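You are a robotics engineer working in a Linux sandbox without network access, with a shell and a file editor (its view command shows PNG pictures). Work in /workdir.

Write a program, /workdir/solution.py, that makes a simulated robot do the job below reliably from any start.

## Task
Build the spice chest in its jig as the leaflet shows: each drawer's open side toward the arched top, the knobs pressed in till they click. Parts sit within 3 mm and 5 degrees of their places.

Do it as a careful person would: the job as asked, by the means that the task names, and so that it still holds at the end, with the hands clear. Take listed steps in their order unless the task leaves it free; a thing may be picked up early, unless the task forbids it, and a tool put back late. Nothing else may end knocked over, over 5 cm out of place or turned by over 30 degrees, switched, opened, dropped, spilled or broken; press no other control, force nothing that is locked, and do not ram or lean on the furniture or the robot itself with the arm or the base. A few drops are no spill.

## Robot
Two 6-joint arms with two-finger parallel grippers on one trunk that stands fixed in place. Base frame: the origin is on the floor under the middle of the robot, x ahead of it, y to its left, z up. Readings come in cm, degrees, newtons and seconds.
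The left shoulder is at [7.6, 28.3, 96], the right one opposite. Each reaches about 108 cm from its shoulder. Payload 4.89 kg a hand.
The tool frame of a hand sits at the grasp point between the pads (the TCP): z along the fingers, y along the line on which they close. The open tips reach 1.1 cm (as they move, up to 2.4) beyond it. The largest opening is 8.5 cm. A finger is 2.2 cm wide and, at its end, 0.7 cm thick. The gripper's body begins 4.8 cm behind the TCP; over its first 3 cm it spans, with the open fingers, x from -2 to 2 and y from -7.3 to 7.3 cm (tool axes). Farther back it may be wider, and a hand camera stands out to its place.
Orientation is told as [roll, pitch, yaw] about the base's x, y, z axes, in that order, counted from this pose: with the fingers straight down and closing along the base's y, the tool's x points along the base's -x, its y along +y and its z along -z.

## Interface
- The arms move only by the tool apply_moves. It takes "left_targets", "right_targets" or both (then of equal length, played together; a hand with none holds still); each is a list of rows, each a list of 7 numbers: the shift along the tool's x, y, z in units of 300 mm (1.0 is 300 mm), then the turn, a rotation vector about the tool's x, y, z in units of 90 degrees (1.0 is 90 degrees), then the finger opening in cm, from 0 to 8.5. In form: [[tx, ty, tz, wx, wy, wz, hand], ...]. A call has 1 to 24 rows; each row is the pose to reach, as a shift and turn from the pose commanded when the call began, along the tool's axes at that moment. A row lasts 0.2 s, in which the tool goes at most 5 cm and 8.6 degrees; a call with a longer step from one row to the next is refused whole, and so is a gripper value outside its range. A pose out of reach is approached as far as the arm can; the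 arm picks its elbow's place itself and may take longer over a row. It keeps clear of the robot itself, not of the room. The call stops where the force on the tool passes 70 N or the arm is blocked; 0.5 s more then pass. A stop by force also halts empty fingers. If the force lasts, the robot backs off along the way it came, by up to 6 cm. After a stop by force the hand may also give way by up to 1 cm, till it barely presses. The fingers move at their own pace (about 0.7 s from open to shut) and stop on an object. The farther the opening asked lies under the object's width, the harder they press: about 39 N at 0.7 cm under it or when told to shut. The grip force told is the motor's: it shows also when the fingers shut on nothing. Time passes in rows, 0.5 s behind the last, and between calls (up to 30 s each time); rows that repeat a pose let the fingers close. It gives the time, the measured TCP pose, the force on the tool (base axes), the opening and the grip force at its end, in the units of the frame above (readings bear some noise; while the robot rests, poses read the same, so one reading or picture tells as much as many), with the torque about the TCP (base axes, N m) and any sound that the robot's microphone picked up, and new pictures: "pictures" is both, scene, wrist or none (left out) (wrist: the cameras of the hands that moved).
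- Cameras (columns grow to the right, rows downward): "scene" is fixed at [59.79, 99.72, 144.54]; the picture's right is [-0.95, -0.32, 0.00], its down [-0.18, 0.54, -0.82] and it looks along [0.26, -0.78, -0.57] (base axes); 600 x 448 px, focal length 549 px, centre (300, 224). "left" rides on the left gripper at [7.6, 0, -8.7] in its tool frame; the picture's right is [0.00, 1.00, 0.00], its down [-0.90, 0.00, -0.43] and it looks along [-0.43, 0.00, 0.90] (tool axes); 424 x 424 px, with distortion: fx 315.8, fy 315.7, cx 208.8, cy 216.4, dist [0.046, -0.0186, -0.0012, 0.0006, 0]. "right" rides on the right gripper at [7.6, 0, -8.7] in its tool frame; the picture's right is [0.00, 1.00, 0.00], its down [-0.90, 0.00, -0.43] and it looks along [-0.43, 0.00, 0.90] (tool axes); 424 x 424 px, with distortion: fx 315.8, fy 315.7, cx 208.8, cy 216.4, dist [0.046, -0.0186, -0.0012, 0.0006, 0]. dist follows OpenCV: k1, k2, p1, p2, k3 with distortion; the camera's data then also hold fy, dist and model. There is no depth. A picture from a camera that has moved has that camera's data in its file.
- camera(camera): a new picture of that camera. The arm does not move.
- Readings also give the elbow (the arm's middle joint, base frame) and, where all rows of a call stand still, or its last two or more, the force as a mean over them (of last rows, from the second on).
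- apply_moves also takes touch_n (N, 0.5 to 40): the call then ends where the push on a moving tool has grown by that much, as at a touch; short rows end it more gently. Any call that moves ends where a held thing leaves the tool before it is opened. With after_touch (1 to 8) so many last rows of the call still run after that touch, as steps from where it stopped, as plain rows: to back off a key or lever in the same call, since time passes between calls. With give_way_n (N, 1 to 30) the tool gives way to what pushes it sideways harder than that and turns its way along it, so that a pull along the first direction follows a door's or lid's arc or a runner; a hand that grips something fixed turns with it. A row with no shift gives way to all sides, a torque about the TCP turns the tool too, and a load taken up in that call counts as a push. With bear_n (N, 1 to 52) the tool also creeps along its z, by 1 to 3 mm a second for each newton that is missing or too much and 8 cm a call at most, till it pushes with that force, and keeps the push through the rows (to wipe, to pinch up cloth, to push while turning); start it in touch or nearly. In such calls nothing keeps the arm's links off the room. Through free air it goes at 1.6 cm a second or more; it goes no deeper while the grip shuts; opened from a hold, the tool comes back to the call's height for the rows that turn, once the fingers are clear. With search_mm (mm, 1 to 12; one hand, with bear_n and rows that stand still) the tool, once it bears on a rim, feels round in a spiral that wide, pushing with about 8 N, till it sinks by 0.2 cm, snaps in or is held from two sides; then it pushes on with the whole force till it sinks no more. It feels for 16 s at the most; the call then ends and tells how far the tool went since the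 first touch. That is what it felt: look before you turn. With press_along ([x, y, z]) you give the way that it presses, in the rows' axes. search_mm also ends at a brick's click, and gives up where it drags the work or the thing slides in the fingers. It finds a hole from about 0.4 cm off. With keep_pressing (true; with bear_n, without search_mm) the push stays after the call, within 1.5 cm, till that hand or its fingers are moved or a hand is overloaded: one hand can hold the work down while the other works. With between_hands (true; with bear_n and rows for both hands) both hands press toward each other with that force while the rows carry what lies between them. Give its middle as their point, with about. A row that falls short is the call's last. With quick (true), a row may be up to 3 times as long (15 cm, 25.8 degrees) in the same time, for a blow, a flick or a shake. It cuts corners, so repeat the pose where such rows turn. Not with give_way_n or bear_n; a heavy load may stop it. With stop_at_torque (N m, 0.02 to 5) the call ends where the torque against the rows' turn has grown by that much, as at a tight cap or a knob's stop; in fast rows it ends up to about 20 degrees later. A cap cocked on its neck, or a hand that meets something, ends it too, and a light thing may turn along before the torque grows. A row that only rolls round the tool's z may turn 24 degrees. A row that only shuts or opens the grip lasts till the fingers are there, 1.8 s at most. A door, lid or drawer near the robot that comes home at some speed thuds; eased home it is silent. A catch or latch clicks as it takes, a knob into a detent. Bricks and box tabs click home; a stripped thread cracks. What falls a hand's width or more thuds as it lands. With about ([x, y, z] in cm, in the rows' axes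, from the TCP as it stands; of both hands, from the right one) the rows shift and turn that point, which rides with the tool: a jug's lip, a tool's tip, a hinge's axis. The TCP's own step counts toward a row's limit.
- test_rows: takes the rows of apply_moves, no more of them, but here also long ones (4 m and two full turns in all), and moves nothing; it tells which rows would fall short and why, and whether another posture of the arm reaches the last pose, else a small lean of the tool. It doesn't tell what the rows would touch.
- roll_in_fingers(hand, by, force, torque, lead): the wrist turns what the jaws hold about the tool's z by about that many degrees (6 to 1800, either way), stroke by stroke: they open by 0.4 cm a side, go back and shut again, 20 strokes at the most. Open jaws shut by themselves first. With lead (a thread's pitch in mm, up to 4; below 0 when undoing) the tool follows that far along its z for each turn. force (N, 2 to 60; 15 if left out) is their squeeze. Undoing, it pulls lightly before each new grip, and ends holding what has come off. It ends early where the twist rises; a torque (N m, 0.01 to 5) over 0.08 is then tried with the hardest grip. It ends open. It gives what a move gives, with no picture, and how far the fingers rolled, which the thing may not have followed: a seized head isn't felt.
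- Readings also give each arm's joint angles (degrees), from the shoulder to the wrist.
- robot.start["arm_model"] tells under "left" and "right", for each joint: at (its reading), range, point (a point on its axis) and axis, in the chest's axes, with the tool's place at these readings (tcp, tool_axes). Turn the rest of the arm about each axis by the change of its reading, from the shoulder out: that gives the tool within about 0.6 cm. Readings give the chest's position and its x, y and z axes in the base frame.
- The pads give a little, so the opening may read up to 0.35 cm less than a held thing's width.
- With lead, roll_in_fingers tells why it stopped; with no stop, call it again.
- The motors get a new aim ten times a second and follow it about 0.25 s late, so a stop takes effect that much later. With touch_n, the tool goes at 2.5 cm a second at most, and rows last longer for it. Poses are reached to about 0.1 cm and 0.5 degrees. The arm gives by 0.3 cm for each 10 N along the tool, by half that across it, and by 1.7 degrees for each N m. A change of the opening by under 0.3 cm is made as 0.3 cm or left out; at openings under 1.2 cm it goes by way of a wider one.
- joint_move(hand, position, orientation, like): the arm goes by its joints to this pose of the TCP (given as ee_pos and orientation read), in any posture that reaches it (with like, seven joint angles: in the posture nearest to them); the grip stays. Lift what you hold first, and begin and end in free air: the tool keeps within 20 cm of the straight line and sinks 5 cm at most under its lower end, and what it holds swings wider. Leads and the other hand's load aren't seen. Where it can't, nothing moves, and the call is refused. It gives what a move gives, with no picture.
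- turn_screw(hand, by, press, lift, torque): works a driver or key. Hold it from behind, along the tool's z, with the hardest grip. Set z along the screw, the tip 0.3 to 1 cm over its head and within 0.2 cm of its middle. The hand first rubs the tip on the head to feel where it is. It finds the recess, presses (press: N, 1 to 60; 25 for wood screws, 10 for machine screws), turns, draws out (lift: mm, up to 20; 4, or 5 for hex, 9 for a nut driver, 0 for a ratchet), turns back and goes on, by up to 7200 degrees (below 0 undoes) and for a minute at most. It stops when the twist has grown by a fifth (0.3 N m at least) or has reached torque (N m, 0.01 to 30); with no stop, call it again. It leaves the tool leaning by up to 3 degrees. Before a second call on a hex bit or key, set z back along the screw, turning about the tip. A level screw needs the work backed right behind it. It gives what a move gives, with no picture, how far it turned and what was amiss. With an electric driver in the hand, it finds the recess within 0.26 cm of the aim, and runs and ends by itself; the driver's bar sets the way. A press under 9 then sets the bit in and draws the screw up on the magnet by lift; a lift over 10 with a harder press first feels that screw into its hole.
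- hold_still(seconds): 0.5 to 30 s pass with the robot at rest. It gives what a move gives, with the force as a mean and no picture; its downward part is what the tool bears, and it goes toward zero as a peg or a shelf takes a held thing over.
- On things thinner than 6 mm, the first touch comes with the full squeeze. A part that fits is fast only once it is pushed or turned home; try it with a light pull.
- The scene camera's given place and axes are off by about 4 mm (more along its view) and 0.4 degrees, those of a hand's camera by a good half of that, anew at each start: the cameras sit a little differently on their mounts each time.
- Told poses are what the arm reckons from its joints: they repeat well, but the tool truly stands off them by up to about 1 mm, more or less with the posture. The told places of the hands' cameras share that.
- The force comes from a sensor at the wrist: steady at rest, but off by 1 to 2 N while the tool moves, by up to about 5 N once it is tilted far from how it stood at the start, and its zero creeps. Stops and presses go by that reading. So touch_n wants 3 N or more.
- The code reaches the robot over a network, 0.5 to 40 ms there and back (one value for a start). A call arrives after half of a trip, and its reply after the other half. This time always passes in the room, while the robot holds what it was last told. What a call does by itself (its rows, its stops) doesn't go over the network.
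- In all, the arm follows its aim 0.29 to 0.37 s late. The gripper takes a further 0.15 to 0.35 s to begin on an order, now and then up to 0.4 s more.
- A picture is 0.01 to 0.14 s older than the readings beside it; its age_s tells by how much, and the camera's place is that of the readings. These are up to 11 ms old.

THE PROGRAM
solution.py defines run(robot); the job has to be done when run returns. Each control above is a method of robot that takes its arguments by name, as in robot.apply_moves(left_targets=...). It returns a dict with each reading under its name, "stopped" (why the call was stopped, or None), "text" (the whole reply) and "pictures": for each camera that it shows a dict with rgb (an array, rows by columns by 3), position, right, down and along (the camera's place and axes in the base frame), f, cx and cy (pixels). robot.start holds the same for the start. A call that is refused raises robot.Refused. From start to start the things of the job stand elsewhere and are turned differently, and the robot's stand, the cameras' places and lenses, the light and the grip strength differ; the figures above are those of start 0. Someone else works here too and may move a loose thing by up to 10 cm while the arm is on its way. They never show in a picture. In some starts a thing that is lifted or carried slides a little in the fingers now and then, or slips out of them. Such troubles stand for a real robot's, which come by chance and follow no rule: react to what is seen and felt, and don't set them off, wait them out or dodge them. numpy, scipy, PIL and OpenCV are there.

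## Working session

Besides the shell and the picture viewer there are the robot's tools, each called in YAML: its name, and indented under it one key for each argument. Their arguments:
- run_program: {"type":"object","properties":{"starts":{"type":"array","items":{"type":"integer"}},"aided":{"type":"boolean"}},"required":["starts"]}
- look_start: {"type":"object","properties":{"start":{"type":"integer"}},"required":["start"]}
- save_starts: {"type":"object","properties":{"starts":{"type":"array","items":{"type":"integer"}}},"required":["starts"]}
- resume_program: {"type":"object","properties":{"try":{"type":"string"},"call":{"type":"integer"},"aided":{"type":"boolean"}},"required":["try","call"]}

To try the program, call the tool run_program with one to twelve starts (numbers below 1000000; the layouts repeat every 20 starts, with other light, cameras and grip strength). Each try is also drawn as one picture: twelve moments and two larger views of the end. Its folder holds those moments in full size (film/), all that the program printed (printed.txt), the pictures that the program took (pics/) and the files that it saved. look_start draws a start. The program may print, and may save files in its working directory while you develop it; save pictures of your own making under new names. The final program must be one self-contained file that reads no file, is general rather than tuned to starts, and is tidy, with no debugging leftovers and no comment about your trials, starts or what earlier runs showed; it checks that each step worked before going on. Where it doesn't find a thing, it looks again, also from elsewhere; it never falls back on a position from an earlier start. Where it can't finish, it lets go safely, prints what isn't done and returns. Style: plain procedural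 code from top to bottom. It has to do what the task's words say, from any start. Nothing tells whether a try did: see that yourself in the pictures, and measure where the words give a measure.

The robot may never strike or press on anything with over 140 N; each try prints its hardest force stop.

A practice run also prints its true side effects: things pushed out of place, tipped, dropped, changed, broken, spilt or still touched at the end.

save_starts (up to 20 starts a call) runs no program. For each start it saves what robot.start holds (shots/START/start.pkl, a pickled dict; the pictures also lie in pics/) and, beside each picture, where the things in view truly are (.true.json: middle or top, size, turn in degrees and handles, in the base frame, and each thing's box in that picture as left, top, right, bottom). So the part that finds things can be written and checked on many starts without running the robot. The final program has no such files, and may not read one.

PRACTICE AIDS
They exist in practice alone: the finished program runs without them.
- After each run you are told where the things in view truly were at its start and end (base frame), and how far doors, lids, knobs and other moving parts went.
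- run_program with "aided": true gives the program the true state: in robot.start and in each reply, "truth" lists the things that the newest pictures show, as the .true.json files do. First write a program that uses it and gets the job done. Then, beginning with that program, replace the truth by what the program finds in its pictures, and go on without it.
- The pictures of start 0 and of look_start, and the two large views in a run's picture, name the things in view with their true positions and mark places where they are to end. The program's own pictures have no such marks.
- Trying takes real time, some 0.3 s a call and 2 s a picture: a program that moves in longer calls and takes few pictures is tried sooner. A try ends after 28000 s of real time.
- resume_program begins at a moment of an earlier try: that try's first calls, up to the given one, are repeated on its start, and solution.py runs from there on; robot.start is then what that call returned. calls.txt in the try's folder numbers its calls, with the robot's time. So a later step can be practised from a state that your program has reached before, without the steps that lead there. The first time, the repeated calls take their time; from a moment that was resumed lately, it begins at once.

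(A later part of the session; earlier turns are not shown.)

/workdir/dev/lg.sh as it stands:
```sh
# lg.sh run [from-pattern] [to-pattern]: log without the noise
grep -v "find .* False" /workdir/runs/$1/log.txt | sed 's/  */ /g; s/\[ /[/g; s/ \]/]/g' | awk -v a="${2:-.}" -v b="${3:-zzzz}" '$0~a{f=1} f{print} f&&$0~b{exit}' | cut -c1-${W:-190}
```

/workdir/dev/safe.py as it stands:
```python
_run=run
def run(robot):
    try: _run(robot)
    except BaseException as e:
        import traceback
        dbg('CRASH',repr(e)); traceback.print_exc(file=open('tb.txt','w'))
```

```bash
cd /workdir/dev; for s in 44 49; do W=130 sh lg.sh 024_start$s "CHECKPOINT survey" "CHECKPOINT 2" | grep "probe\|aim\|PLACED\|grasp" | cut -d' ' -f3- | sed 's/ None//'; echo; done | head -60; grep -h "probe [1-9]" ../runs/02[34]_start*/log.txt | wc -l
```

```text
grasp side tilt 0 offset 0 depth 1.50 flip 180 lean 0
aim off [-0.06 -0.03 -0.04] [0.05 -0.41 0.21] seat [0. 11.66 7.2]
probe 0 [-1.62 -0.18 9.08] 0.14 [-0.07 -0.01 0.47] [-0.15 0.19 0.21]
aim off [-0. -0.02 -0.01] [-0.13 -0.14 0.24] seat [-0. 11.66 7.2]
probe 1 [-1.74 0.38 9.21] 0.10 [-0.03 -0.01 0.48] [-0.23 -0.14 0.24]
aim off [-0.02 0.01 -0.04] [-0.19 -0.11 -0.25] seat [-0. 11.66 7.2]
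probe 2 [2.64 -0.77 4.41] 0.10 [-0.1 0.06 0.23] [-0.09 -0.21 -0.16]
aim off [-0.12 0.03 0.03] [-0.19 -1.55 -0.31] seat [0. 11.66 7.2]
probe 3 [-3.32 0.59 4.6] -0.11 [0.01 0.04 0.16] [0.21 0.15 -0.02]
aim off [0.17 0.04 0.03] [0.27 1.81 -0.] seat [0. 11.66 7.2]
probe 4 [-0.35 0.42 -0.17] -0.05 [-0.01 0.04 0.01] [-0.03 0.01 0.]
PLACED side [0. 11.67] 0.89 481.00 [-0. 0.05 0.01] [-0.09 -0.03 0.04]
grasp side tilt -8 offset 0 depth 1.50 flip 0 lean 0
aim off [0.02 0.01 0.03] [-0.33 -0.04 0.05] seat [0. -11.66 7.2]
probe 0 [-2.75 0.56 4.69] -0.17 [-0.01 -0.07 0.33] [0.07 -0.14 0.01]
aim off [-0.02 -0.01 0.01] [0.08 -0.32 0.01] seat [0. -11.66 7.2]
probe 1 [-2.82 0.92 4.28] -0.12 [-0.08 -0.06 0.25] [0.08 -0.72 0.11]
aim off [-0.06 0. 0.02] [0.08 -0.87 0.05] seat [-0. -11.66 7.2]
probe 2 [-4.15 1.4 5.27] -0.06 [-0. -0.04 0.34] [-0.02 -0.47 0.14]
aim off [-0.07 -0.06 0.01] [0.03 -0.73 0.04] seat [-0. -11.66 7.2]
probe 3 [-0.43 -0.36 -0.18] -0.03 [-0.06 0.03 0.03] [0.03 -0.03 0.04]
PLACED side [0. -11.67] 0.86 389.00 [-0.03 0.02 -0.02] [0.53 -0.03 0.09]

grasp side tilt 0 offset 0 depth 1.50 flip 180 lean 0
aim off [-0.02 -0.04 0.05] [-0.17 0. -0.06] seat [0. 11.66 7.2]
probe 0 [-0.02 -0.28 -0.52] 0.03 [-0. 0.01 0.04] [-0.17 0. -0.06]
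PLACED side [0. 11.67] 0.92 471.00 [-0.02 0.03 -0.01] [0.08 -0.21 0.06]
grasp side tilt -8 offset 0 depth 1.50 flip 0 lean 0
aim off [0.06 -0. 0.02] [0.03 -0.1 0.04] seat [0. -11.66 7.2]
probe 0 [-3.38 1.02 5.17] -0.30 [-0. -0.06 0.25] [0.13 -0.4 0.06]
aim off [-0.05 0.01 0.05] [-0.06 -0.88 0.04] seat [0. -11.66 7.2]
probe 1 [-2.6 1.2 4.97] -0.17 [-0.05 -0.01 0.29] [-0.06 -0.18 0.14]
aim off [-0.02 0.05 0.03] [-0.27 -0.32 0.08] seat [0. -11.66 7.2]
probe 2 [-1.97 0.22 4.26] -0.24 [0.1 -0.06 0.2] [0.23 -0.42 0.14]
aim off [-0.03 0.09 -0.05] [0.36 -1.42 -0.02] seat [0. -11.66 7.2]
probe 3 [-0.97 0.05 7.03] 0.04 [0.03 -0.04 0.47] [-0.04 0.08 -0.06]
aim off [0.02 -0.09 0.02] [0.08 0.23 0.11] seat [0. -11.67 7.2]
probe 4 [-0.4 -0.5 -0.08] -0.09 [0.05 0.04 -0.02] [-0.02 0.22 0.1]
PLACED side [0. -11.67] 0.92 352.00 [0.07 0.09 -0.06] [0.5 -0.11 -0.]

25
```

```bash
cd /workdir/dev; cat > stat.py <<'E'
import glob,re,sys,collections,numpy as np
np.set_printoptions(precision=3,suppress=True,linewidth=170)
R=collections.defaultdict(list); P=collections.defaultdict(list)
for f in sorted(sum([glob.glob(f'/workdir/runs/{r}_start*/log.txt') for r in sys.argv[1:]],[])):
    kind=None
    for l in open(f):
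        w=l.replace('[',' ').replace(']',' ').split()
        if len(w)<4: continue
        if w[2]=='before': kind=w[4]
        if w[2]=='probe':
            v=list(map(float,w[-10:])); ok=w[4]=='None' and v[2]<2.2 and abs(v[3])<.2
            R[kind].append((ok,int(w[3]),*v[4:7]))
        if w[2]=='PLACED': P[kind].append(list(map(float,w[-6:])))
for k in R:
    a=np.array(R[k],float); p=np.array(P[k])
    print(k,'n',len(p),'ok by attempt',[f'{int(a[a[:,1]==i,0].sum())}/{int((a[:,1]==i).sum())}' for i in range(6)],'placed mean',p.mean(0)[:3],'sd',p.std(0)[:3])
E
mv stat.py pstat.py; python3 pstat.py 022 023 024
```

```text
side n 36 ok by attempt ['30/36', '2/6', '0/4', '2/4', '2/2', '0/0'] placed mean [ 0.003  0.041 -0.02 ] sd [0.035 0.024 0.019]
end n 36 ok by attempt ['36/36', '0/0', '0/0', '0/0', '0/0', '0/0'] placed mean [ 0.008  0.041 -0.008] sd [0.035 0.035 0.021]
shelf n 18 ok by attempt ['17/18', '1/1', '0/0', '0/0', '0/0', '0/0'] placed mean [-0.006  0.004 -0.007] sd [0.029 0.039 0.017]
divider n 34 ok by attempt ['33/34', '1/1', '0/0', '0/0', '0/0', '0/0'] placed mean [ 0.004 -0.004  0.005] sd [0.072 0.041 0.023]
drawer n 99 ok by attempt ['99/99', '0/0', '0/0', '0/0', '0/0', '0/0'] placed mean [0.036 0.015 0.004] sd [0.044 0.045 0.019]
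knob n 67 ok by attempt ['65/68', '1/3', '1/2', '0/1', '0/1', '0/1'] placed mean [-0.001  0.028  0.134] sd [0.07  0.059 0.018]
```

```bash
cd /workdir/dev; wc -l p[0-9]*_*.py dbg.py safe.py; cat p1_core.py
```

```text
  227 p1_core.py
   55 p2_vision.py
  203 p3_fit.py
  111 p4_parts.py
  185 p5_plan.py
  202 p6_survey.py
  222 p6b_loose.py
  126 p7_holds.py
  367 p8_steps.py
   97 p9_run.py
   27 dbg.py
    6 safe.py
 1828 total
import itertools

import cv2
import numpy as np
from scipy.linalg import block_diag
from scipy.optimize import linear_sum_assignment
from scipy.spatial.transform import Rotation

# Units are cm, degrees and newtons. A pose is a 4 x 4 matrix in the base frame.

# ---------------------------------------------------------------- poses

X, Y, Z = np.eye(3)
DOWN = np.diag([-1.0, 1.0, -1.0, 1.0])
S = {}


class Trouble(Exception):
    """A step that cannot be carried out as things stand."""


def unit(v):
    return np.asarray(v, float) / np.linalg.norm(v)


def shift(x=0.0, y=0.0, z=0.0):
    pose = np.eye(4)
    pose[:3, 3] = x, y, z
    return pose


def turn(axis, degrees=1.0):
    pose = np.eye(4)
    pose[:3, :3] = Rotation.from_rotvec(np.asarray(axis, float) * degrees, degrees=True).as_matrix()
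    return pose


def inverse(pose):
    back = np.eye(4)
    back[:3, :3] = pose[:3, :3].T
    back[:3, 3] = -pose[:3, :3].T @ pose[:3, 3]
    return back


def carry(pose, points):
    return np.asarray(points, float) @ pose[:3, :3].T + pose[:3, 3]


def rotvec(pose):
    return Rotation.from_matrix(pose[:3, :3]).as_rotvec(degrees=True)


def twist(step):
    return shift(*step[:3]) @ turn(np.degrees(step[3:]))


def untwist(pose):
    return np.r_[pose[:3, 3], np.radians(rotvec(pose))]


def heading(pose):
    return np.degrees(np.arctan2(pose[1, 0], pose[0, 0]))


def wrap(degrees):
    return (degrees + 180.0) % 360.0 - 180.0


def apart(a, b):
    """Distance and angle between two poses."""
    return np.linalg.norm(a[:3, 3] - b[:3, 3]), np.linalg.norm(rotvec(inverse(a) @ b))


def lifted(pose, height):
    return shift(z=height) @ pose


def upward(tool):
    """The steepest way up that runs along the pads."""
    return unit(Z - tool[2, 1] * tool[:3, 1])


# ---------------------------------------------------------------- arm kinematics

UPPER_ARM, FOREARM, WRIST_SIDE, WRIST_OUT, TOOL_LENGTH = 42.5, 39.2, 13.4, 10.0, 24.2
INWARD = {"left": -1.0, "right": 1.0}
OTHER = {"left": "right", "right": "left"}


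def joints_of(hand, tool, least_bend=12.0):
    """Joint angles (swing, shoulder, elbow, pitch, side lean, spin) for a tool pose, or None."""
    along = tool[:3, 2]
    wrist = tool[:3, 3] - TOOL_LENGTH * along - S["shoulder"][hand]
    far = np.hypot(wrist[0], wrist[1])
    if far < 25.0:
        return None
    swing = np.arctan2(wrist[1], wrist[0]) - np.arcsin(INWARD[hand] * WRIST_SIDE / far)
    out = np.array([np.cos(swing), np.sin(swing), 0.0])
    side = np.array([-out[1], out[0], 0.0])
    pitch = np.arctan2(along @ out, -along[2])
    lean = np.arcsin(np.clip(along @ side, -1, 1))
    axis = np.cos(pitch) * out + np.sin(pitch) * Z
    a, b = wrist @ out - WRIST_OUT * np.cos(pitch), wrist[2] - WRIST_OUT * np.sin(pitch)
    cosine = (a * a + b * b - UPPER_ARM ** 2 - FOREARM ** 2) / (2 * UPPER_ARM * FOREARM)
    if not -0.85 < cosine < np.cos(np.radians(least_bend)):
        return None
    elbow = np.arccos(cosine)
    shoulder = np.arctan2(a, b) - np.arctan2(FOREARM * np.sin(elbow), UPPER_ARM + FOREARM * cosine)
    spin = np.arctan2(-(tool[:3, 1] @ axis), -(tool[:3, 0] @ axis))
    joints = np.degrees([swing, shoulder, elbow, pitch, lean, spin])
    return joints if abs(joints[4]) < 68.0 and abs(joints[5]) < 172.0 else None


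def arm_points(hand, joints):
    """The tool pose and the arm's joint centres for these joint angles."""
    swing, shoulder, elbow, pitch, lean, spin = np.radians(joints)
    out = np.array([np.cos(swing), np.sin(swing), 0.0])
    side = np.array([-out[1], out[0], 0.0])
    knee = S["shoulder"][hand] + UPPER_ARM * (np.sin(shoulder) * out + np.cos(shoulder) * Z)
    end = knee + FOREARM * (np.sin(shoulder + elbow) * out + np.cos(shoulder + elbow) * Z)
    axis = np.cos(pitch) * out + np.sin(pitch) * Z
    first = end + INWARD[hand] * WRIST_SIDE * side
    wrist = first + WRIST_OUT * axis
    along = np.cos(lean) * (np.sin(pitch) * out - np.cos(pitch) * Z) + np.sin(lean) * side
    across = np.cross(axis, along)
    tool = np.eye(4)
    tool[:3, 0] = -np.cos(spin) * axis - np.sin(spin) * across
    tool[:3, 1] = np.cos(spin) * across - np.sin(spin) * axis
    tool[:3, 2] = along
    tool[:3, 3] = wrist + TOOL_LENGTH * along
    return tool, (knee, end, first, wrist)


# ---------------------------------------------------------------- moving

def begin(robot):
    S.update(robot=robot, reading=robot.start, command={}, grip={}, shoulder={}, fixtures={}, things=[], placed={}, lost=[],
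             views=[], heard="", mishaps=0, dice=np.random.default_rng(0),
             held={hand: None for hand in OTHER}, mount={hand: np.eye(4) for hand in OTHER},
             bench={hand: (0, np.full(3, 170.0)) for hand in OTHER})
    for hand in OTHER:
        S["shoulder"][hand] = np.add(robot.start["chest position"], robot.start["arm_model"][hand]["point"][0])
        S["command"][hand] = tool_pose(hand)
        S["grip"][hand] = min(8.5, robot.start[hand + "_grip_width"])


def tool_pose(hand):
    pose = shift(*S["reading"][hand + "_ee_pos"])
    pose[:3, :3] = Rotation.from_euler("xyz", S["reading"][hand + "_orientation"], degrees=True).as_matrix()
    return pose @ DOWN


def opening(hand):
    return S["reading"][hand + "_grip_width"]


def force(hand):
    return np.array(S["reading"].get(hand + "_mean force") or S["reading"][hand + "_wrist_force"], float)


def torque(hand):
    return np.array(S["reading"][hand + "_wrist_torque"], float)


def play(hand, poses, **options):
    """Runs the tool through the poses, one to a row. Returns why it was stopped, or None."""
    for first in range(0, len(poses), 24):
        part = poses[first:first + 24]
        steps = [inverse(S["command"][hand]) @ pose for pose in part]
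        rows = [[*(step[:3, 3] / 30.0), *(rotvec(step) / 90.0), S["grip"][hand]] for step in steps]
        S["reading"] = S["robot"].apply_moves(**{hand + "_targets": np.array(rows).tolist()}, **options)
        S["heard"] += S["reading"].get("heard") or ""
        if S["reading"].get("heard") or "left the tool" in str(S["reading"]["stopped"]): dbg("EVENT", S["reading"].get("heard"), S["reading"]["stopped"], tool_pose(hand)[:3, 3], opening(hand))  #DBG
        if S["held"][hand] is not None:
            S["held"][hand]["pose"] = tool_pose(hand) @ inverse(S["held"][hand]["grasp"])
        if S["reading"]["stopped"] or "bear_n" in options or "give_way_n" in options:
            S["command"][hand] = tool_pose(hand)
            if "left the tool" in (S["reading"]["stopped"] or ""):
                raise Trouble("a part slipped out of the fingers")
            return S["reading"]["stopped"]
        S["command"][hand] = part[-1]
    return None


def line(start, goal, step=3.0):
    """Poses along the straight way between two poses."""
    distance, angle = apart(start, goal)
    count = max(1, int(np.ceil(max(distance / step, angle / 7.0))))
    spin = rotvec(inverse(start) @ goal)
    poses = []
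    for part in np.arange(1, count + 1) / count:
        pose = start @ turn(spin, part)
        pose[:3, 3] = start[:3, 3] + part * (goal[:3, 3] - start[:3, 3])
        poses.append(pose)
    return poses


def sweep(hand, start, goal, step=4.0):
    """Poses along the way on which all joints turn evenly, eased at both ends; None if out of reach."""
    first, last = joints_of(hand, start, 0.0), joints_of(hand, goal, 0.0)
    if first is None or last is None:
        return None
    parts = np.linspace(0, 1, 13)
    probes = [arm_points(hand, first + part * (last - first))[0] for part in parts]
    need = max(max(d / step, a / 7.5) for d, a in map(apart, probes, probes[1:])) * 12
    speeds = np.array([0.35, 0.7] + [1.0] * max(0, int(np.ceil(need - 2.1))) + [0.7, 0.35])
    parts = np.cumsum(speeds) / speeds.sum()
    return [arm_points(hand, first + part * (last - first))[0] for part in parts[:-1]] + [goal]


def settle(hand, poses, **options):
    """Plays a way and lets the arm come to rest. The reckoned command is drawn a little toward the reading."""
    stopped = play(hand, poses + poses[-1:] * 2, **options)
    if not stopped and max(np.divide(apart(tool_pose(hand), poses[-1]), (0.25, 0.7))) > 1:
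        stopped = play(hand, poses[-1:] * 4)
    off = untwist(inverse(S["command"][hand]) @ tool_pose(hand))
    if np.linalg.norm(off[:3]) < 0.5:
        S["command"][hand] = S["command"][hand] @ twist(0.25 * off)
    return stopped


def set_grip(hand, width):
    S["grip"][hand] = float(np.clip(width, 0.0, 8.5))
    play(hand, [S["command"][hand]] * 3)
    return opening(hand)
```

```bash
cd /workdir/dev; cat p2_vision.py p3_fit.py p4_parts.py
```

```text
# ---------------------------------------------------------------- cameras

def make_view(name, picture):
    """A picture with its lens and its camera's told pose (x right, y down, z along the view)."""
    told = shift(*picture["position"])
    told[:3, :3] = Rotation.from_matrix(np.array([picture[k] for k in ("right", "down", "along")]).T).as_matrix()
    return {"name": name, "rgb": np.asarray(picture["rgb"], np.float32), "told": told, "nudge": np.eye(4),
            "lens": np.array([[picture["f"], 0, picture["cx"] - 0.5],
                              [0, picture.get("fy", picture["f"]), picture["cy"] - 0.5], [0, 0, 1.0]]),
            "dist": np.array(picture.get("dist", np.zeros(5)), float), "blockers": [], "slopes": {}}


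def camera_pose(view):
    return view["told"] @ view["nudge"] @ S["mount"][view["name"]]


def to_pixels(view, local):
    """Pixel places of points that are given in the camera's own axes."""
    depth = np.maximum(local[..., 2], 1e-3)
    x, y = np.clip(local[..., 0] / depth, -1.6, 1.6), np.clip(local[..., 1] / depth, -1.6, 1.6)
    k1, k2, p1, p2, k3 = view["dist"]
    r2 = x * x + y * y
    bend = 1 + r2 * (k1 + r2 * (k2 + r2 * k3))
    u = x * bend + 2 * p1 * x * y + p2 * (r2 + 2 * x * x)
    v = y * bend + p1 * (r2 + 2 * y * y) + 2 * p2 * x * y
    lens = view["lens"]
    return np.stack([lens[0, 0] * u + lens[0, 2], lens[1, 1] * v + lens[1, 2]], -1)


def project(view, points):
    return to_pixels(view, carry(inverse(camera_pose(view)), points))


def rays(view, pixels):
    flat = cv2.undistortPoints(np.asarray(pixels, float).reshape(-1, 1, 2), view["lens"], view["dist"]).reshape(-1, 2)
    return np.c_[flat, np.ones(len(flat))] @ camera_pose(view)[:3, :3].T


def on_level(view, pixels, height):
    """Where the pixels' rays meet a level plane."""
    origin, ways = camera_pose(view)[:3, 3], rays(view, pixels)
    return origin + ways * ((height - origin[2]) / np.minimum(ways[:, 2], -1e-3))[:, None]


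def sample(image, pixels):
    pixels = np.asarray(pixels, np.float32)
    x = np.clip(pixels[..., 0], 0, image.shape[1] - 1.001)
    y = np.clip(pixels[..., 1], 0, image.shape[0] - 1.001)
    i, j = y.astype(int), x.astype(int)
    a, b = y - i, x - j
    if image.ndim == 3:
        a, b = a[..., None], b[..., None]
    return (image[i, j] * (1 - b) + image[i, j + 1] * b) * (1 - a) + (image[i + 1, j] * (1 - b) + image[i + 1, j + 1] * b) * a


# ---------------------------------------------------------------- fitting shapes to pictures

# Colour weights (red, green, blue) under which one side of an edge is the brighter.
BRIGHT, DARK, EITHER, UNUSED = (0.5, 0.3, 0.2), (0.0, -0.6, -0.4), (0.0,) * 3, (np.nan,) * 3
REDDER, DEEPER, CREAMER, BROWNER = (1.0, -0.7, -0.1), (0.5, -1.0, 0.0), (1.0, 0.0, -0.7), (1.0, -1.0, -0.3)


def box(low, high, pose=np.eye(4)):
    """A box as (pose of its middle, half sizes)."""
    low, high = np.minimum(low, high).astype(float), np.maximum(low, high).astype(float)
    return pose @ shift(*(low + high) / 2), (high - low) / 2


def tip_reach(width):
    """How far the finger tips stand beyond the TCP at this opening."""
    return np.sqrt(5.715 ** 2 - (width / 2 - 0.6) ** 2) - 3.3


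def hand_boxes(tool, width):
    tip = tip_reach(width)
    boxes = [box((-2.0, -7.3, -7.8), (2.0, 7.3, -4.8), tool), box((-4.2, -4.2, -28.0), (4.2, 4.2, -7.8), tool)]
    for side in (1, -1):
        boxes.append(box((-1.15, side * width / 2, tip - 4.0), (1.15, side * (width / 2 + 0.8), tip), tool))
        boxes.append(box((-1.5, side * (width / 2 + 0.5), -4.8), (1.5, side * (width / 2 + 2.6), tip - 2.2), tool))
    return boxes


def hidden(origin, points, boxes, margin):
    """Which points are screened from the origin by one of the boxes."""
    screened = np.zeros(len(points), bool)
    for first in range(0, len(boxes), 16):
        poses, halves = (np.array(column) for column in zip(*boxes[first:first + 16]))
        start = (origin - poses[:, None, :3, 3]) @ poses[:, :3, :3]
        way = (points - origin) @ poses[:, :3, :3] + 1e-9
        a, b = (-halves[:, None] - margin - start) / way, (halves[:, None] + margin - start) / way
        enter, leave = np.minimum(a, b).max(2), np.maximum(a, b).min(2)
        screened |= ((enter < leave) & (enter < 1) & (leave > 0)).any(0)
    return screened


def edge(start, end, face, beside, crease, outline, gap=0.3):
    """Points along an edge between two faces, which are given by their normals.

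    Each row holds the point, the edge's direction, both normals and two sets of colour weights: under the
    first the first face is brighter than the second, under the other the body is brighter than what is behind it.
    """
    way = np.subtract(end, start, dtype=float)
    length = np.linalg.norm(way)
    inset = min(0.15, length * 0.35)
    return np.array([[*(start + way * at / length), *(way / length), *face, *beside, *crease, *outline]
                     for at in np.linspace(inset, length - inset, max(2, int(length / gap) + 1))])


def rim(corners, face, crease, outline, gap=0.3):
    """The edges of a face with square corners to its neighbours; they run counterclockwise round its material."""
    corners = np.asarray(corners, float)
    return np.vstack([edge(a, b, face, np.cross(unit(b - a), face), crease, outline, gap)
                      for a, b in zip(corners, np.roll(corners, -1, 0))])


def oblong(x0, x1, y0, y1, z):
    return [(x0, y0, z), (x1, y0, z), (x1, y1, z), (x0, y1, z)]


def boxes_of(bodies):
    return [(body["pose"] @ pose, half) for body in bodies for pose, half in body["boxes"]]


def outline_of(view, body, screens):
    """The body's edge points that show: their numbers, pixels, directions across the edge and colour weights."""
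    pose, edges = body["pose"], body["edges"]
    camera = camera_pose(view)
    points = carry(pose, edges[:, :3])
    along, face, beside = (edges[:, k:k + 3] @ pose[:3, :3].T for k in (3, 6, 9))
    sight = camera[:3, 3] - points
    sight /= np.linalg.norm(sight, axis=1)[:, None]
    first, second = (sight * face).sum(1), (sight * beside).sum(1)
    crease = np.minimum(first, second) > 0.1
    colours = np.where(crease[:, None], edges[:, 12:15], edges[:, 15:18])
    pixels = project(view, points)
    size = np.array(view["rgb"].shape[1::-1])
    index = np.flatnonzero(~np.isnan(colours[:, 0]) & (crease | (first * second < 0)) & (-sight @ camera[:3, 2] > 0.5)
                           & (np.abs((sight * along).sum(1)) < 0.97) & np.all((pixels > 4) & (pixels < size - 5), 1))
    beyond = points - 5.0 * sight * (body["kind"] == "knob")
    for ends, boxes, margin in ((beyond, boxes_of([body]), -0.04), (beyond, view["blockers"], 0.08), (points, screens, 0.08)):
        index = index[~hidden(camera[:3, 3], ends[index], boxes, margin)]
    inward = np.where(crease[:, None], -beside + face * (face * beside).sum(1)[:, None], -face - beside)[index]
    points, pixels = points[index], pixels[index]
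    tangent = project(view, points + 0.02 * along[index]) - pixels
    across = tangent[:, ::-1] * (1, -1) / np.linalg.norm(tangent, axis=1)[:, None]
    across *= np.sign(((project(view, points + 0.02 * inward) - pixels) * across).sum(1))[:, None]
    return index, pixels, across, colours[index]


def contrast(slope, colours):
    """The strength of colour steps under each point's weights; without weights, any step counts."""
    return np.where(colours.any(-1), (slope * colours).sum(-1), np.linalg.norm(slope, axis=-1) * 0.6)


def find_edges(view, body, screens, reach):
    """Looks across each visible edge point for its edge in the picture."""
    index, pixels, across, colours = outline_of(view, body, screens)
    offsets = np.arange(-reach - 2.5, reach + 2.51, 0.5)
    spots = pixels[:, None] + offsets[None, :, None] * across[:, None]
    profile = sum(sample(view["rgb"], spots + side * across[:, None, ::-1] * (1, -1)) for side in (-1.2, 0, 1.2)) / 3
    strength = contrast((profile[:, 3:-1] - profile[:, 1:-3]) * 0.6 + (profile[:, 4:] - profile[:, :-4]) * 0.3, colours[:, None])
    offsets = offsets[2:-2]
    peak = (strength[:, 1:-1] >= strength[:, :-2]) & (strength[:, 1:-1] > strength[:, 2:])
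    best = 1 + np.argmax(peak * np.sqrt(np.maximum(strength[:, 1:-1], 0)) / (1 + (offsets[1:-1] / reach) ** 2), 1)
    rows = np.arange(len(best))
    low, top, high = (strength[rows, best + k] for k in (-1, 0, 1))
    at = offsets[best] + 0.25 * np.clip((high - low) / np.maximum(2 * top - low - high, 1e-6), -1, 1)
    weight = peak[rows, best - 1] * np.clip((top - 4.0) / 12.0, 0, 1)
    return index, pixels + at[:, None] * across, across, weight


def slopes(view, point, grain):
    """The picture's change of colour along its rows and columns, blurred by about that many cm at the point."""
    blur = np.clip(np.round(1.4 * grain * view["lens"][0, 0] / np.linalg.norm(point - view["told"][:3, 3])) / 2, 0.5, 6.0)
    if blur not in view["slopes"]:
        soft = cv2.GaussianBlur(view["rgb"], (0, 0), blur)
        view["slopes"][blur] = [cv2.Sobel(soft, -1, *order, scale=0.3 * np.hypot(blur, 1.0)) for order in ((1, 0), (0, 1))]
    return view["slopes"][blur]


def search(views, body, others, poses, spans, grain):
    """Puts the body where most of its edges lie on edges of the pictures, and returns each pose's best score.

    Each of the poses is tried on a grid of that grain, which reaches out both ways along each of the spans.
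    """
    steps = [np.outer(np.arange(-count, count + 1) * grain, unit(span)) for span in spans for count in [round(np.linalg.norm(span) / grain)]]
    shifts = np.array([sum(parts) for parts in itertools.product(*steps)])
    screens, scores = boxes_of(others), np.zeros((len(poses), len(shifts)))
    for view in views:
        images = slopes(view, poses[0][:3, 3], grain)
        for pose, row in zip(poses, scores):
            index, _, across, colours = outline_of(view, dict(body, pose=pose), screens)
            if len(index):
                spots = project(view, carry(pose, body["edges"][index, :3]) + shifts[:, None]).astype(np.float32)
                slope = sum(cv2.remap(image, spots, None, cv2.INTER_LINEAR) * across[:, k, None] for k, image in enumerate(images))
                strength = np.maximum(contrast(slope, colours), 0)
                sight = unit(carry(inverse(pose), view["told"][:3, 3]))
                row += (strength / (strength + 15.0) - 0.25) @ np.linalg.norm(np.cross(body["edges"][index, 3:6], sight), axis=1)
    best, where = np.unravel_index(np.argmax(scores), scores.shape)
    body["pose"] = shift(*shifts[where]) @ poses[best]
    return scores.max(1)


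def spread(x, y, z, roll, pitch, yaw, axes=np.eye(4)):
    """Weights that let a pose stray by about so much along and about the given axes."""
    both = np.kron(np.eye(2), axes[:3, :3])
    return both @ np.diag(np.array([x, y, z, *np.radians([roll, pitch, yaw])]) ** -2.0) @ both.T


def share(hits):
    return hits[:, 0].sum() / max(hits[:, 1].sum(), 1)


def fit(views, bodies, reaches, others=(), loose=0.3, mounts=()):
    """Moves the bodies, and a little the cameras, till the bodies' outlines lie on the pictures' edges.

    A body's "spread" says how far it may stray, in its own axes, from where it was at first. Each body
    gets a "score": the share of its visible outline that has found an edge close by. Its "hits" count,
    for each outline point, the pictures in which it found one and those in which it showed.
    """
    blocks = [(body, "pose", body["pose"], body["spread"]) for body in bodies]
    blocks += [(view, "nudge", np.eye(4), spread(0.1, 0.1, 0.1, 0.15, 0.15, 0.15) / loose ** 2) for view in views]
    blocks += [(S["mount"], name, np.eye(4), spread(0.25, 0.25, 0.3, 0.3, 0.3, 0.3)) for name in mounts]
    for reach in reaches:
        screens = [boxes_of([other for other in (*bodies, *others) if other is not body]) for body in bodies]
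        found = [(v, b, find_edges(view, body, screens[b], reach)) for v, view in enumerate(views) for b, body in enumerate(bodies)]
        for _ in range(3):
            matrix = block_diag(*[block[3] for block in blocks])
            pull = -matrix @ np.concatenate([untwist(inverse(first) @ owner[key]) for owner, key, first, _ in blocks])
            for body in bodies:
                body["hits"] = np.zeros((len(body["edges"]), 2))
            for v, b, (index, targets, across, weight) in found:
                if not len(index):
                    continue
                view, body = views[v], bodies[b]
                relative = inverse(camera_pose(view)) @ body["pose"]
                own = body["edges"][index, :3]
                local = carry(relative, own)
                pixels = to_pixels(view, local)
                miss = ((targets - pixels) * across).sum(1)
                gradient = np.stack([((to_pixels(view, local + 1e-3 * e) - pixels) * across).sum(1) * 1e3 for e in np.eye(3)], 1)
                turned = gradient @ relative[:3, :3]
                by_camera = -np.c_[gradient, np.cross(local, gradient)]
                parts = [(b, np.c_[turned, np.cross(own, turned)]), (len(bodies) + v, by_camera)]
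                if view["name"] in mounts:
                    parts.append((len(bodies) + len(views) + mounts.index(view["name"]), by_camera))
                columns = np.concatenate([np.arange(6) + 6 * k for k, _ in parts])
                jacobian = np.hstack([part for _, part in parts])
                trust = 2.0 * weight / (1 + (miss / max(0.35, 0.3 * reach)) ** 2) ** 2 / max(1.0, reach / 2) ** 2
                matrix[np.ix_(columns, columns)] += jacobian.T @ (jacobian * trust[:, None])
                pull[columns] += jacobian.T @ (miss * trust)
                body["hits"][index] += np.c_[(np.abs(miss) < np.maximum(0.8, 22.0 / local[:, 2])) & (weight > 0.1), np.ones(len(index))]
            for (owner, key, _, _), step in zip(blocks, np.linalg.solve(matrix, pull).reshape(-1, 6)):
                owner[key] = owner[key] @ twist(step)
    for body in bodies:
        body["score"], body["seen"] = share(body["hits"]), body["hits"][:, 1].sum()


# ---------------------------------------------------------------- the kit's shapes

# A board's origin is the middle of its top edge: x along it, z up, its slots toward +y.
# For each kind: half length, half thickness, height.
BOARDS = {"side": (7.075, 0.485, 7.9), "end": (11.12, 0.5, 7.2), "shelf": (11.12, 0.4, 7.2), "divider": (5.55, 0.4, 7.2)}
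RACK_ORDER = ("divider", "side", "divider", "side", "end", "shelf", "end")
RACK_PITCH, RACK_FLOOR, RACK = 3.9, 0.8, box((-14.2, -5.2, 0), (14.2, 5.2, 2.3))
JIG = {"plate": ((-10.6, -16.0, -2.4), (12.5, 16.0, -1.5)), "back": ((-7.9, -12.95, -1.5), (7.9, 12.95, 0)),
       "arch": ((7.9, -8.0, -1.5), (12.1, 8.0, 0)), "near fence": ((-9.4, -7.9, -1.5), (-7.9, 7.9, -0.7)),
       "side fences": ((-5.0, -14.5, -1.5), (5.0, 14.5, -0.7)), "far fences": ((7.9, -13.7, -1.5), (9.4, 13.7, -0.7))}
SIDE_Y, END_X, DIVIDER_Y, CHEST_HEIGHT, BACK_TOP = 11.65, 5.8, 3.85, 7.2, 2.33
TENON, NOTCH, BEVEL = 0.48, 0.435, 0.1
# A drawer's origin is the middle of its front, which faces up; its open side is toward +y.
DRAWER, WALL, PLATE, HOLE = (3.4, 2.4, 7.2), 0.35, 1.2, 0.4
BLOCK = (4.15, 7.0, 2.1)
# A knob's origin is the middle of its head, with the peg toward -z. Its outline as (z, radius):
KNOB = np.array([(-2.5, 0.25), (-2.38, 0.37), (-1.6, 0.37), (-1.599, 0.62), (-1.2, 0.5), (-0.7, 0.5),
                 (-0.4, 0.97), (0.4, 0.97), (0.7, 0.58)])
STANDING = spread(0.5, 0.5, 0.05, 0.2, 0.2, 4.0)
SEATED = spread(0.06, 0.06, 0.02, 0.3, 0.1, 0.4)


def circle(x, y, z, radius, corners=14):
    """A hole's outline."""
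    angles = -np.arange(corners) * 2 * np.pi / corners
    return np.c_[x + radius * np.cos(angles), y + radius * np.sin(angles), np.full(corners, z)]


def prism(corners, height, against, gap=0.25):
    """The edges of an upright prism whose top, at z = 0, has these corners (x, y) counterclockwise."""
    top = np.c_[corners, np.zeros(len(corners))]
    ways = np.roll(top, -1, 0) - top
    walls = [np.cross(unit(way), Z) for way in ways]
    edges = [rim(top, Z, BRIGHT, against, gap)]
    for k, corner in enumerate(top):
        if np.cross(walls[k - 1], walls[k])[2] > 0.5:
            edges.append(edge(corner, corner - height * Z, walls[k - 1], walls[k], EITHER, against, 0.35))
    return np.vstack(edges)


def back_board(pose):
    """The arched back; its origin is the middle of its upper face, with x toward the arch."""
    outline = rim(oblong(-7.9, 7.9, -12.95, 12.95, 0), Z, UNUSED, DEEPER)
    edges = [outline[(outline[:, 0] < 7.89) | (np.abs(outline[:, 1]) > 8.6)]]
    for y in (SIDE_Y, -SIDE_Y):
        edges.append(rim(oblong(-7.14, 7.14, y - 0.54, y + 0.54, 0)[::-1], Z, BRIGHT, BRIGHT, 0.25))
    return {"kind": "back", "pose": pose, "edges": np.vstack(edges), "spread": STANDING,
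            "boxes": [box((-7.9, -12.95, -1.5), (7.9, 12.95, -0.15))]}


def board(kind, pose, against=REDDER):
    length, half, height = BOARDS[kind]
    slots = {"side": [(END_X, 0.39, 0.475, 0.5), (0, 0.29, 0.375, 0.5), (-END_X, 0.39, 0.475, 0.5)],
             "end": [(DIVIDER_Y, NOTCH, NOTCH, 0.3), (-DIVIDER_Y, NOTCH, NOTCH, 0.3)]}.get(kind, [])
    reach = length + TENON * (kind in ("end", "shelf"))
    tail = [(length, -half), (length, half)]
    if reach > length:
        tail[1:1] = [(length, 0.15 - half), (reach, 0.07 - half), (reach, half - 0.07), (length, half - 0.15)]
    corners = list(tail)
    for x, mouth, root, depth in slots:
        corners += [(x + mouth, half), (x + root, half - depth), (x - root, half - depth), (x - mouth, half)]
    edges = [prism(corners + [(-x, -y) for x, y in tail], height - BEVEL, against)]
    notches = {"shelf": [(DIVIDER_Y, 0.0), (-DIVIDER_Y, 0.0)], "divider": [(0.0, -height)]}.get(kind, [])
    for side in (1, -1):
        edges.append(edge((-length, side * half, BEVEL - height), (length, side * half, BEVEL - height), side * Y, -Z, UNUSED, against, 0.35))
    for x, z in notches:
        edges = [rows[(np.abs(rows[:, 0] - x) > NOTCH) | (np.abs(rows[:, 2] - z) > 0.2)] for rows in edges]
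        for end in (1, -1):
            at = x + end * NOTCH
            edges += [edge((at, side * half, z), (at, side * half, -height / 2), side * Y, -end * X, EITHER, EITHER, 0.35) for side in (1, -1)]
            edges += [edge((at, -half, 0), (at, half, 0), Z, -end * X, BRIGHT, EITHER, 0.2)] * (z == 0)
    gaps = [(x, mouth) for x, mouth, _, _ in slots] + [(x, NOTCH) for x, z in notches if z == 0]
    cuts = sorted([-length, length] + [x + side * mouth for x, mouth in gaps for side in (1, -1)])
    boxes = [box((x0, -half, -height), (x1, half, 0)) for x0, x1 in zip(cuts[::2], cuts[1::2])]
    boxes += [box((-length, -half, -height), (length, half - slots[0][3], 0) if slots else (length, half, -height / 2))]
    boxes += [box((end * length, 0.13 - half, -height), (end * reach, half - 0.13, 0)) for end in (1, -1) if reach > length]
    return {"kind": kind, "pose": pose, "edges": np.vstack(edges), "boxes": boxes, "spread": STANDING,
            "hull": box((-reach, -half, -height), (reach, half, 0))}


def drawer(pose, against=CREAMER):
    x, y, height = DRAWER
    edges = [prism([(-x, -y), (x, -y), (x, y), (-x, y)], height, against), rim(circle(0, 0, 0, HOLE), Z, BRIGHT, BRIGHT),
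             rim(oblong(-x, x, -y, y, BEVEL - height)[::-1], -Z, EITHER, against, 0.35),
             rim([(a, y, b) for a, b, _ in oblong(WALL - x, x - WALL, WALL - height, -PLATE, 0)], Y, BRIGHT, BRIGHT)]
    hull = box((-x, -y, -height), (x, y, 0))
    return {"kind": "drawer", "pose": pose, "edges": np.vstack(edges), "boxes": [hull], "hull": hull, "spread": STANDING}


def knob(pose, against=BROWNER):
    """The turned knob as 24 flat facets all round; only its outline against the background is used."""
    slopes = [unit((z1 - z0, 0, r0 - r1)) for (z0, r0), (z1, r1) in zip(KNOB, KNOB[1:])]
    left, right = turn(Z, -7.5), turn(Z, 7.5)
    rows = [edge((r0, 0, z0), (r1, 0, z1), carry(left, normal), carry(right, normal), UNUSED, against, 0.15)
            for (z0, r0), (z1, r1), normal in zip(KNOB, KNOB[1:], slopes) if z1 - z0 > 0.2]
    rows += [edge((r, -0.21 * r, z), (r, 0.21 * r, z), below, above, UNUSED, against)[:1 + (r > 0.8)]
             for (z, r), below, above in zip(KNOB, [-Z] + slopes, slopes + [Z]) if np.cross(above, below)[1] > 0.1]
    rows = np.vstack(rows)
    edges = [np.c_[carry(turn(Z, yaw), rows[:, :12].reshape(-1, 3)).reshape(-1, 12), rows[:, 12:]] for yaw in range(0, 360, 15)]
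    boxes = [box((-0.92 * r, -0.38 * r, z0), (0.92 * r, 0.38 * r, z1), turn(Z, yaw))
             for r, z0, z1 in ((1.0, -0.4, 0.4), (0.5, -1.6, 0.7), (0.37, -2.38, -1.6)) for yaw in (0, 45, 90, 135)]
    return {"kind": "knob", "pose": pose, "edges": np.vstack(edges), "boxes": boxes, "spread": STANDING,
            "hull": box((-0.9, -0.9, -2.5), (0.9, 0.9, 0.7))}


def block(pose, against=CREAMER):
    """The empty knob holder that lies among the parts."""
    x, y, height = BLOCK
    hull = box((-x, -y, -height), (x, y, 0))
    return {"kind": "block", "pose": pose, "edges": prism([(-x, -y), (x, -y), (x, y), (-x, y)], height, against),
            "boxes": [hull], "hull": hull, "spread": STANDING}
```

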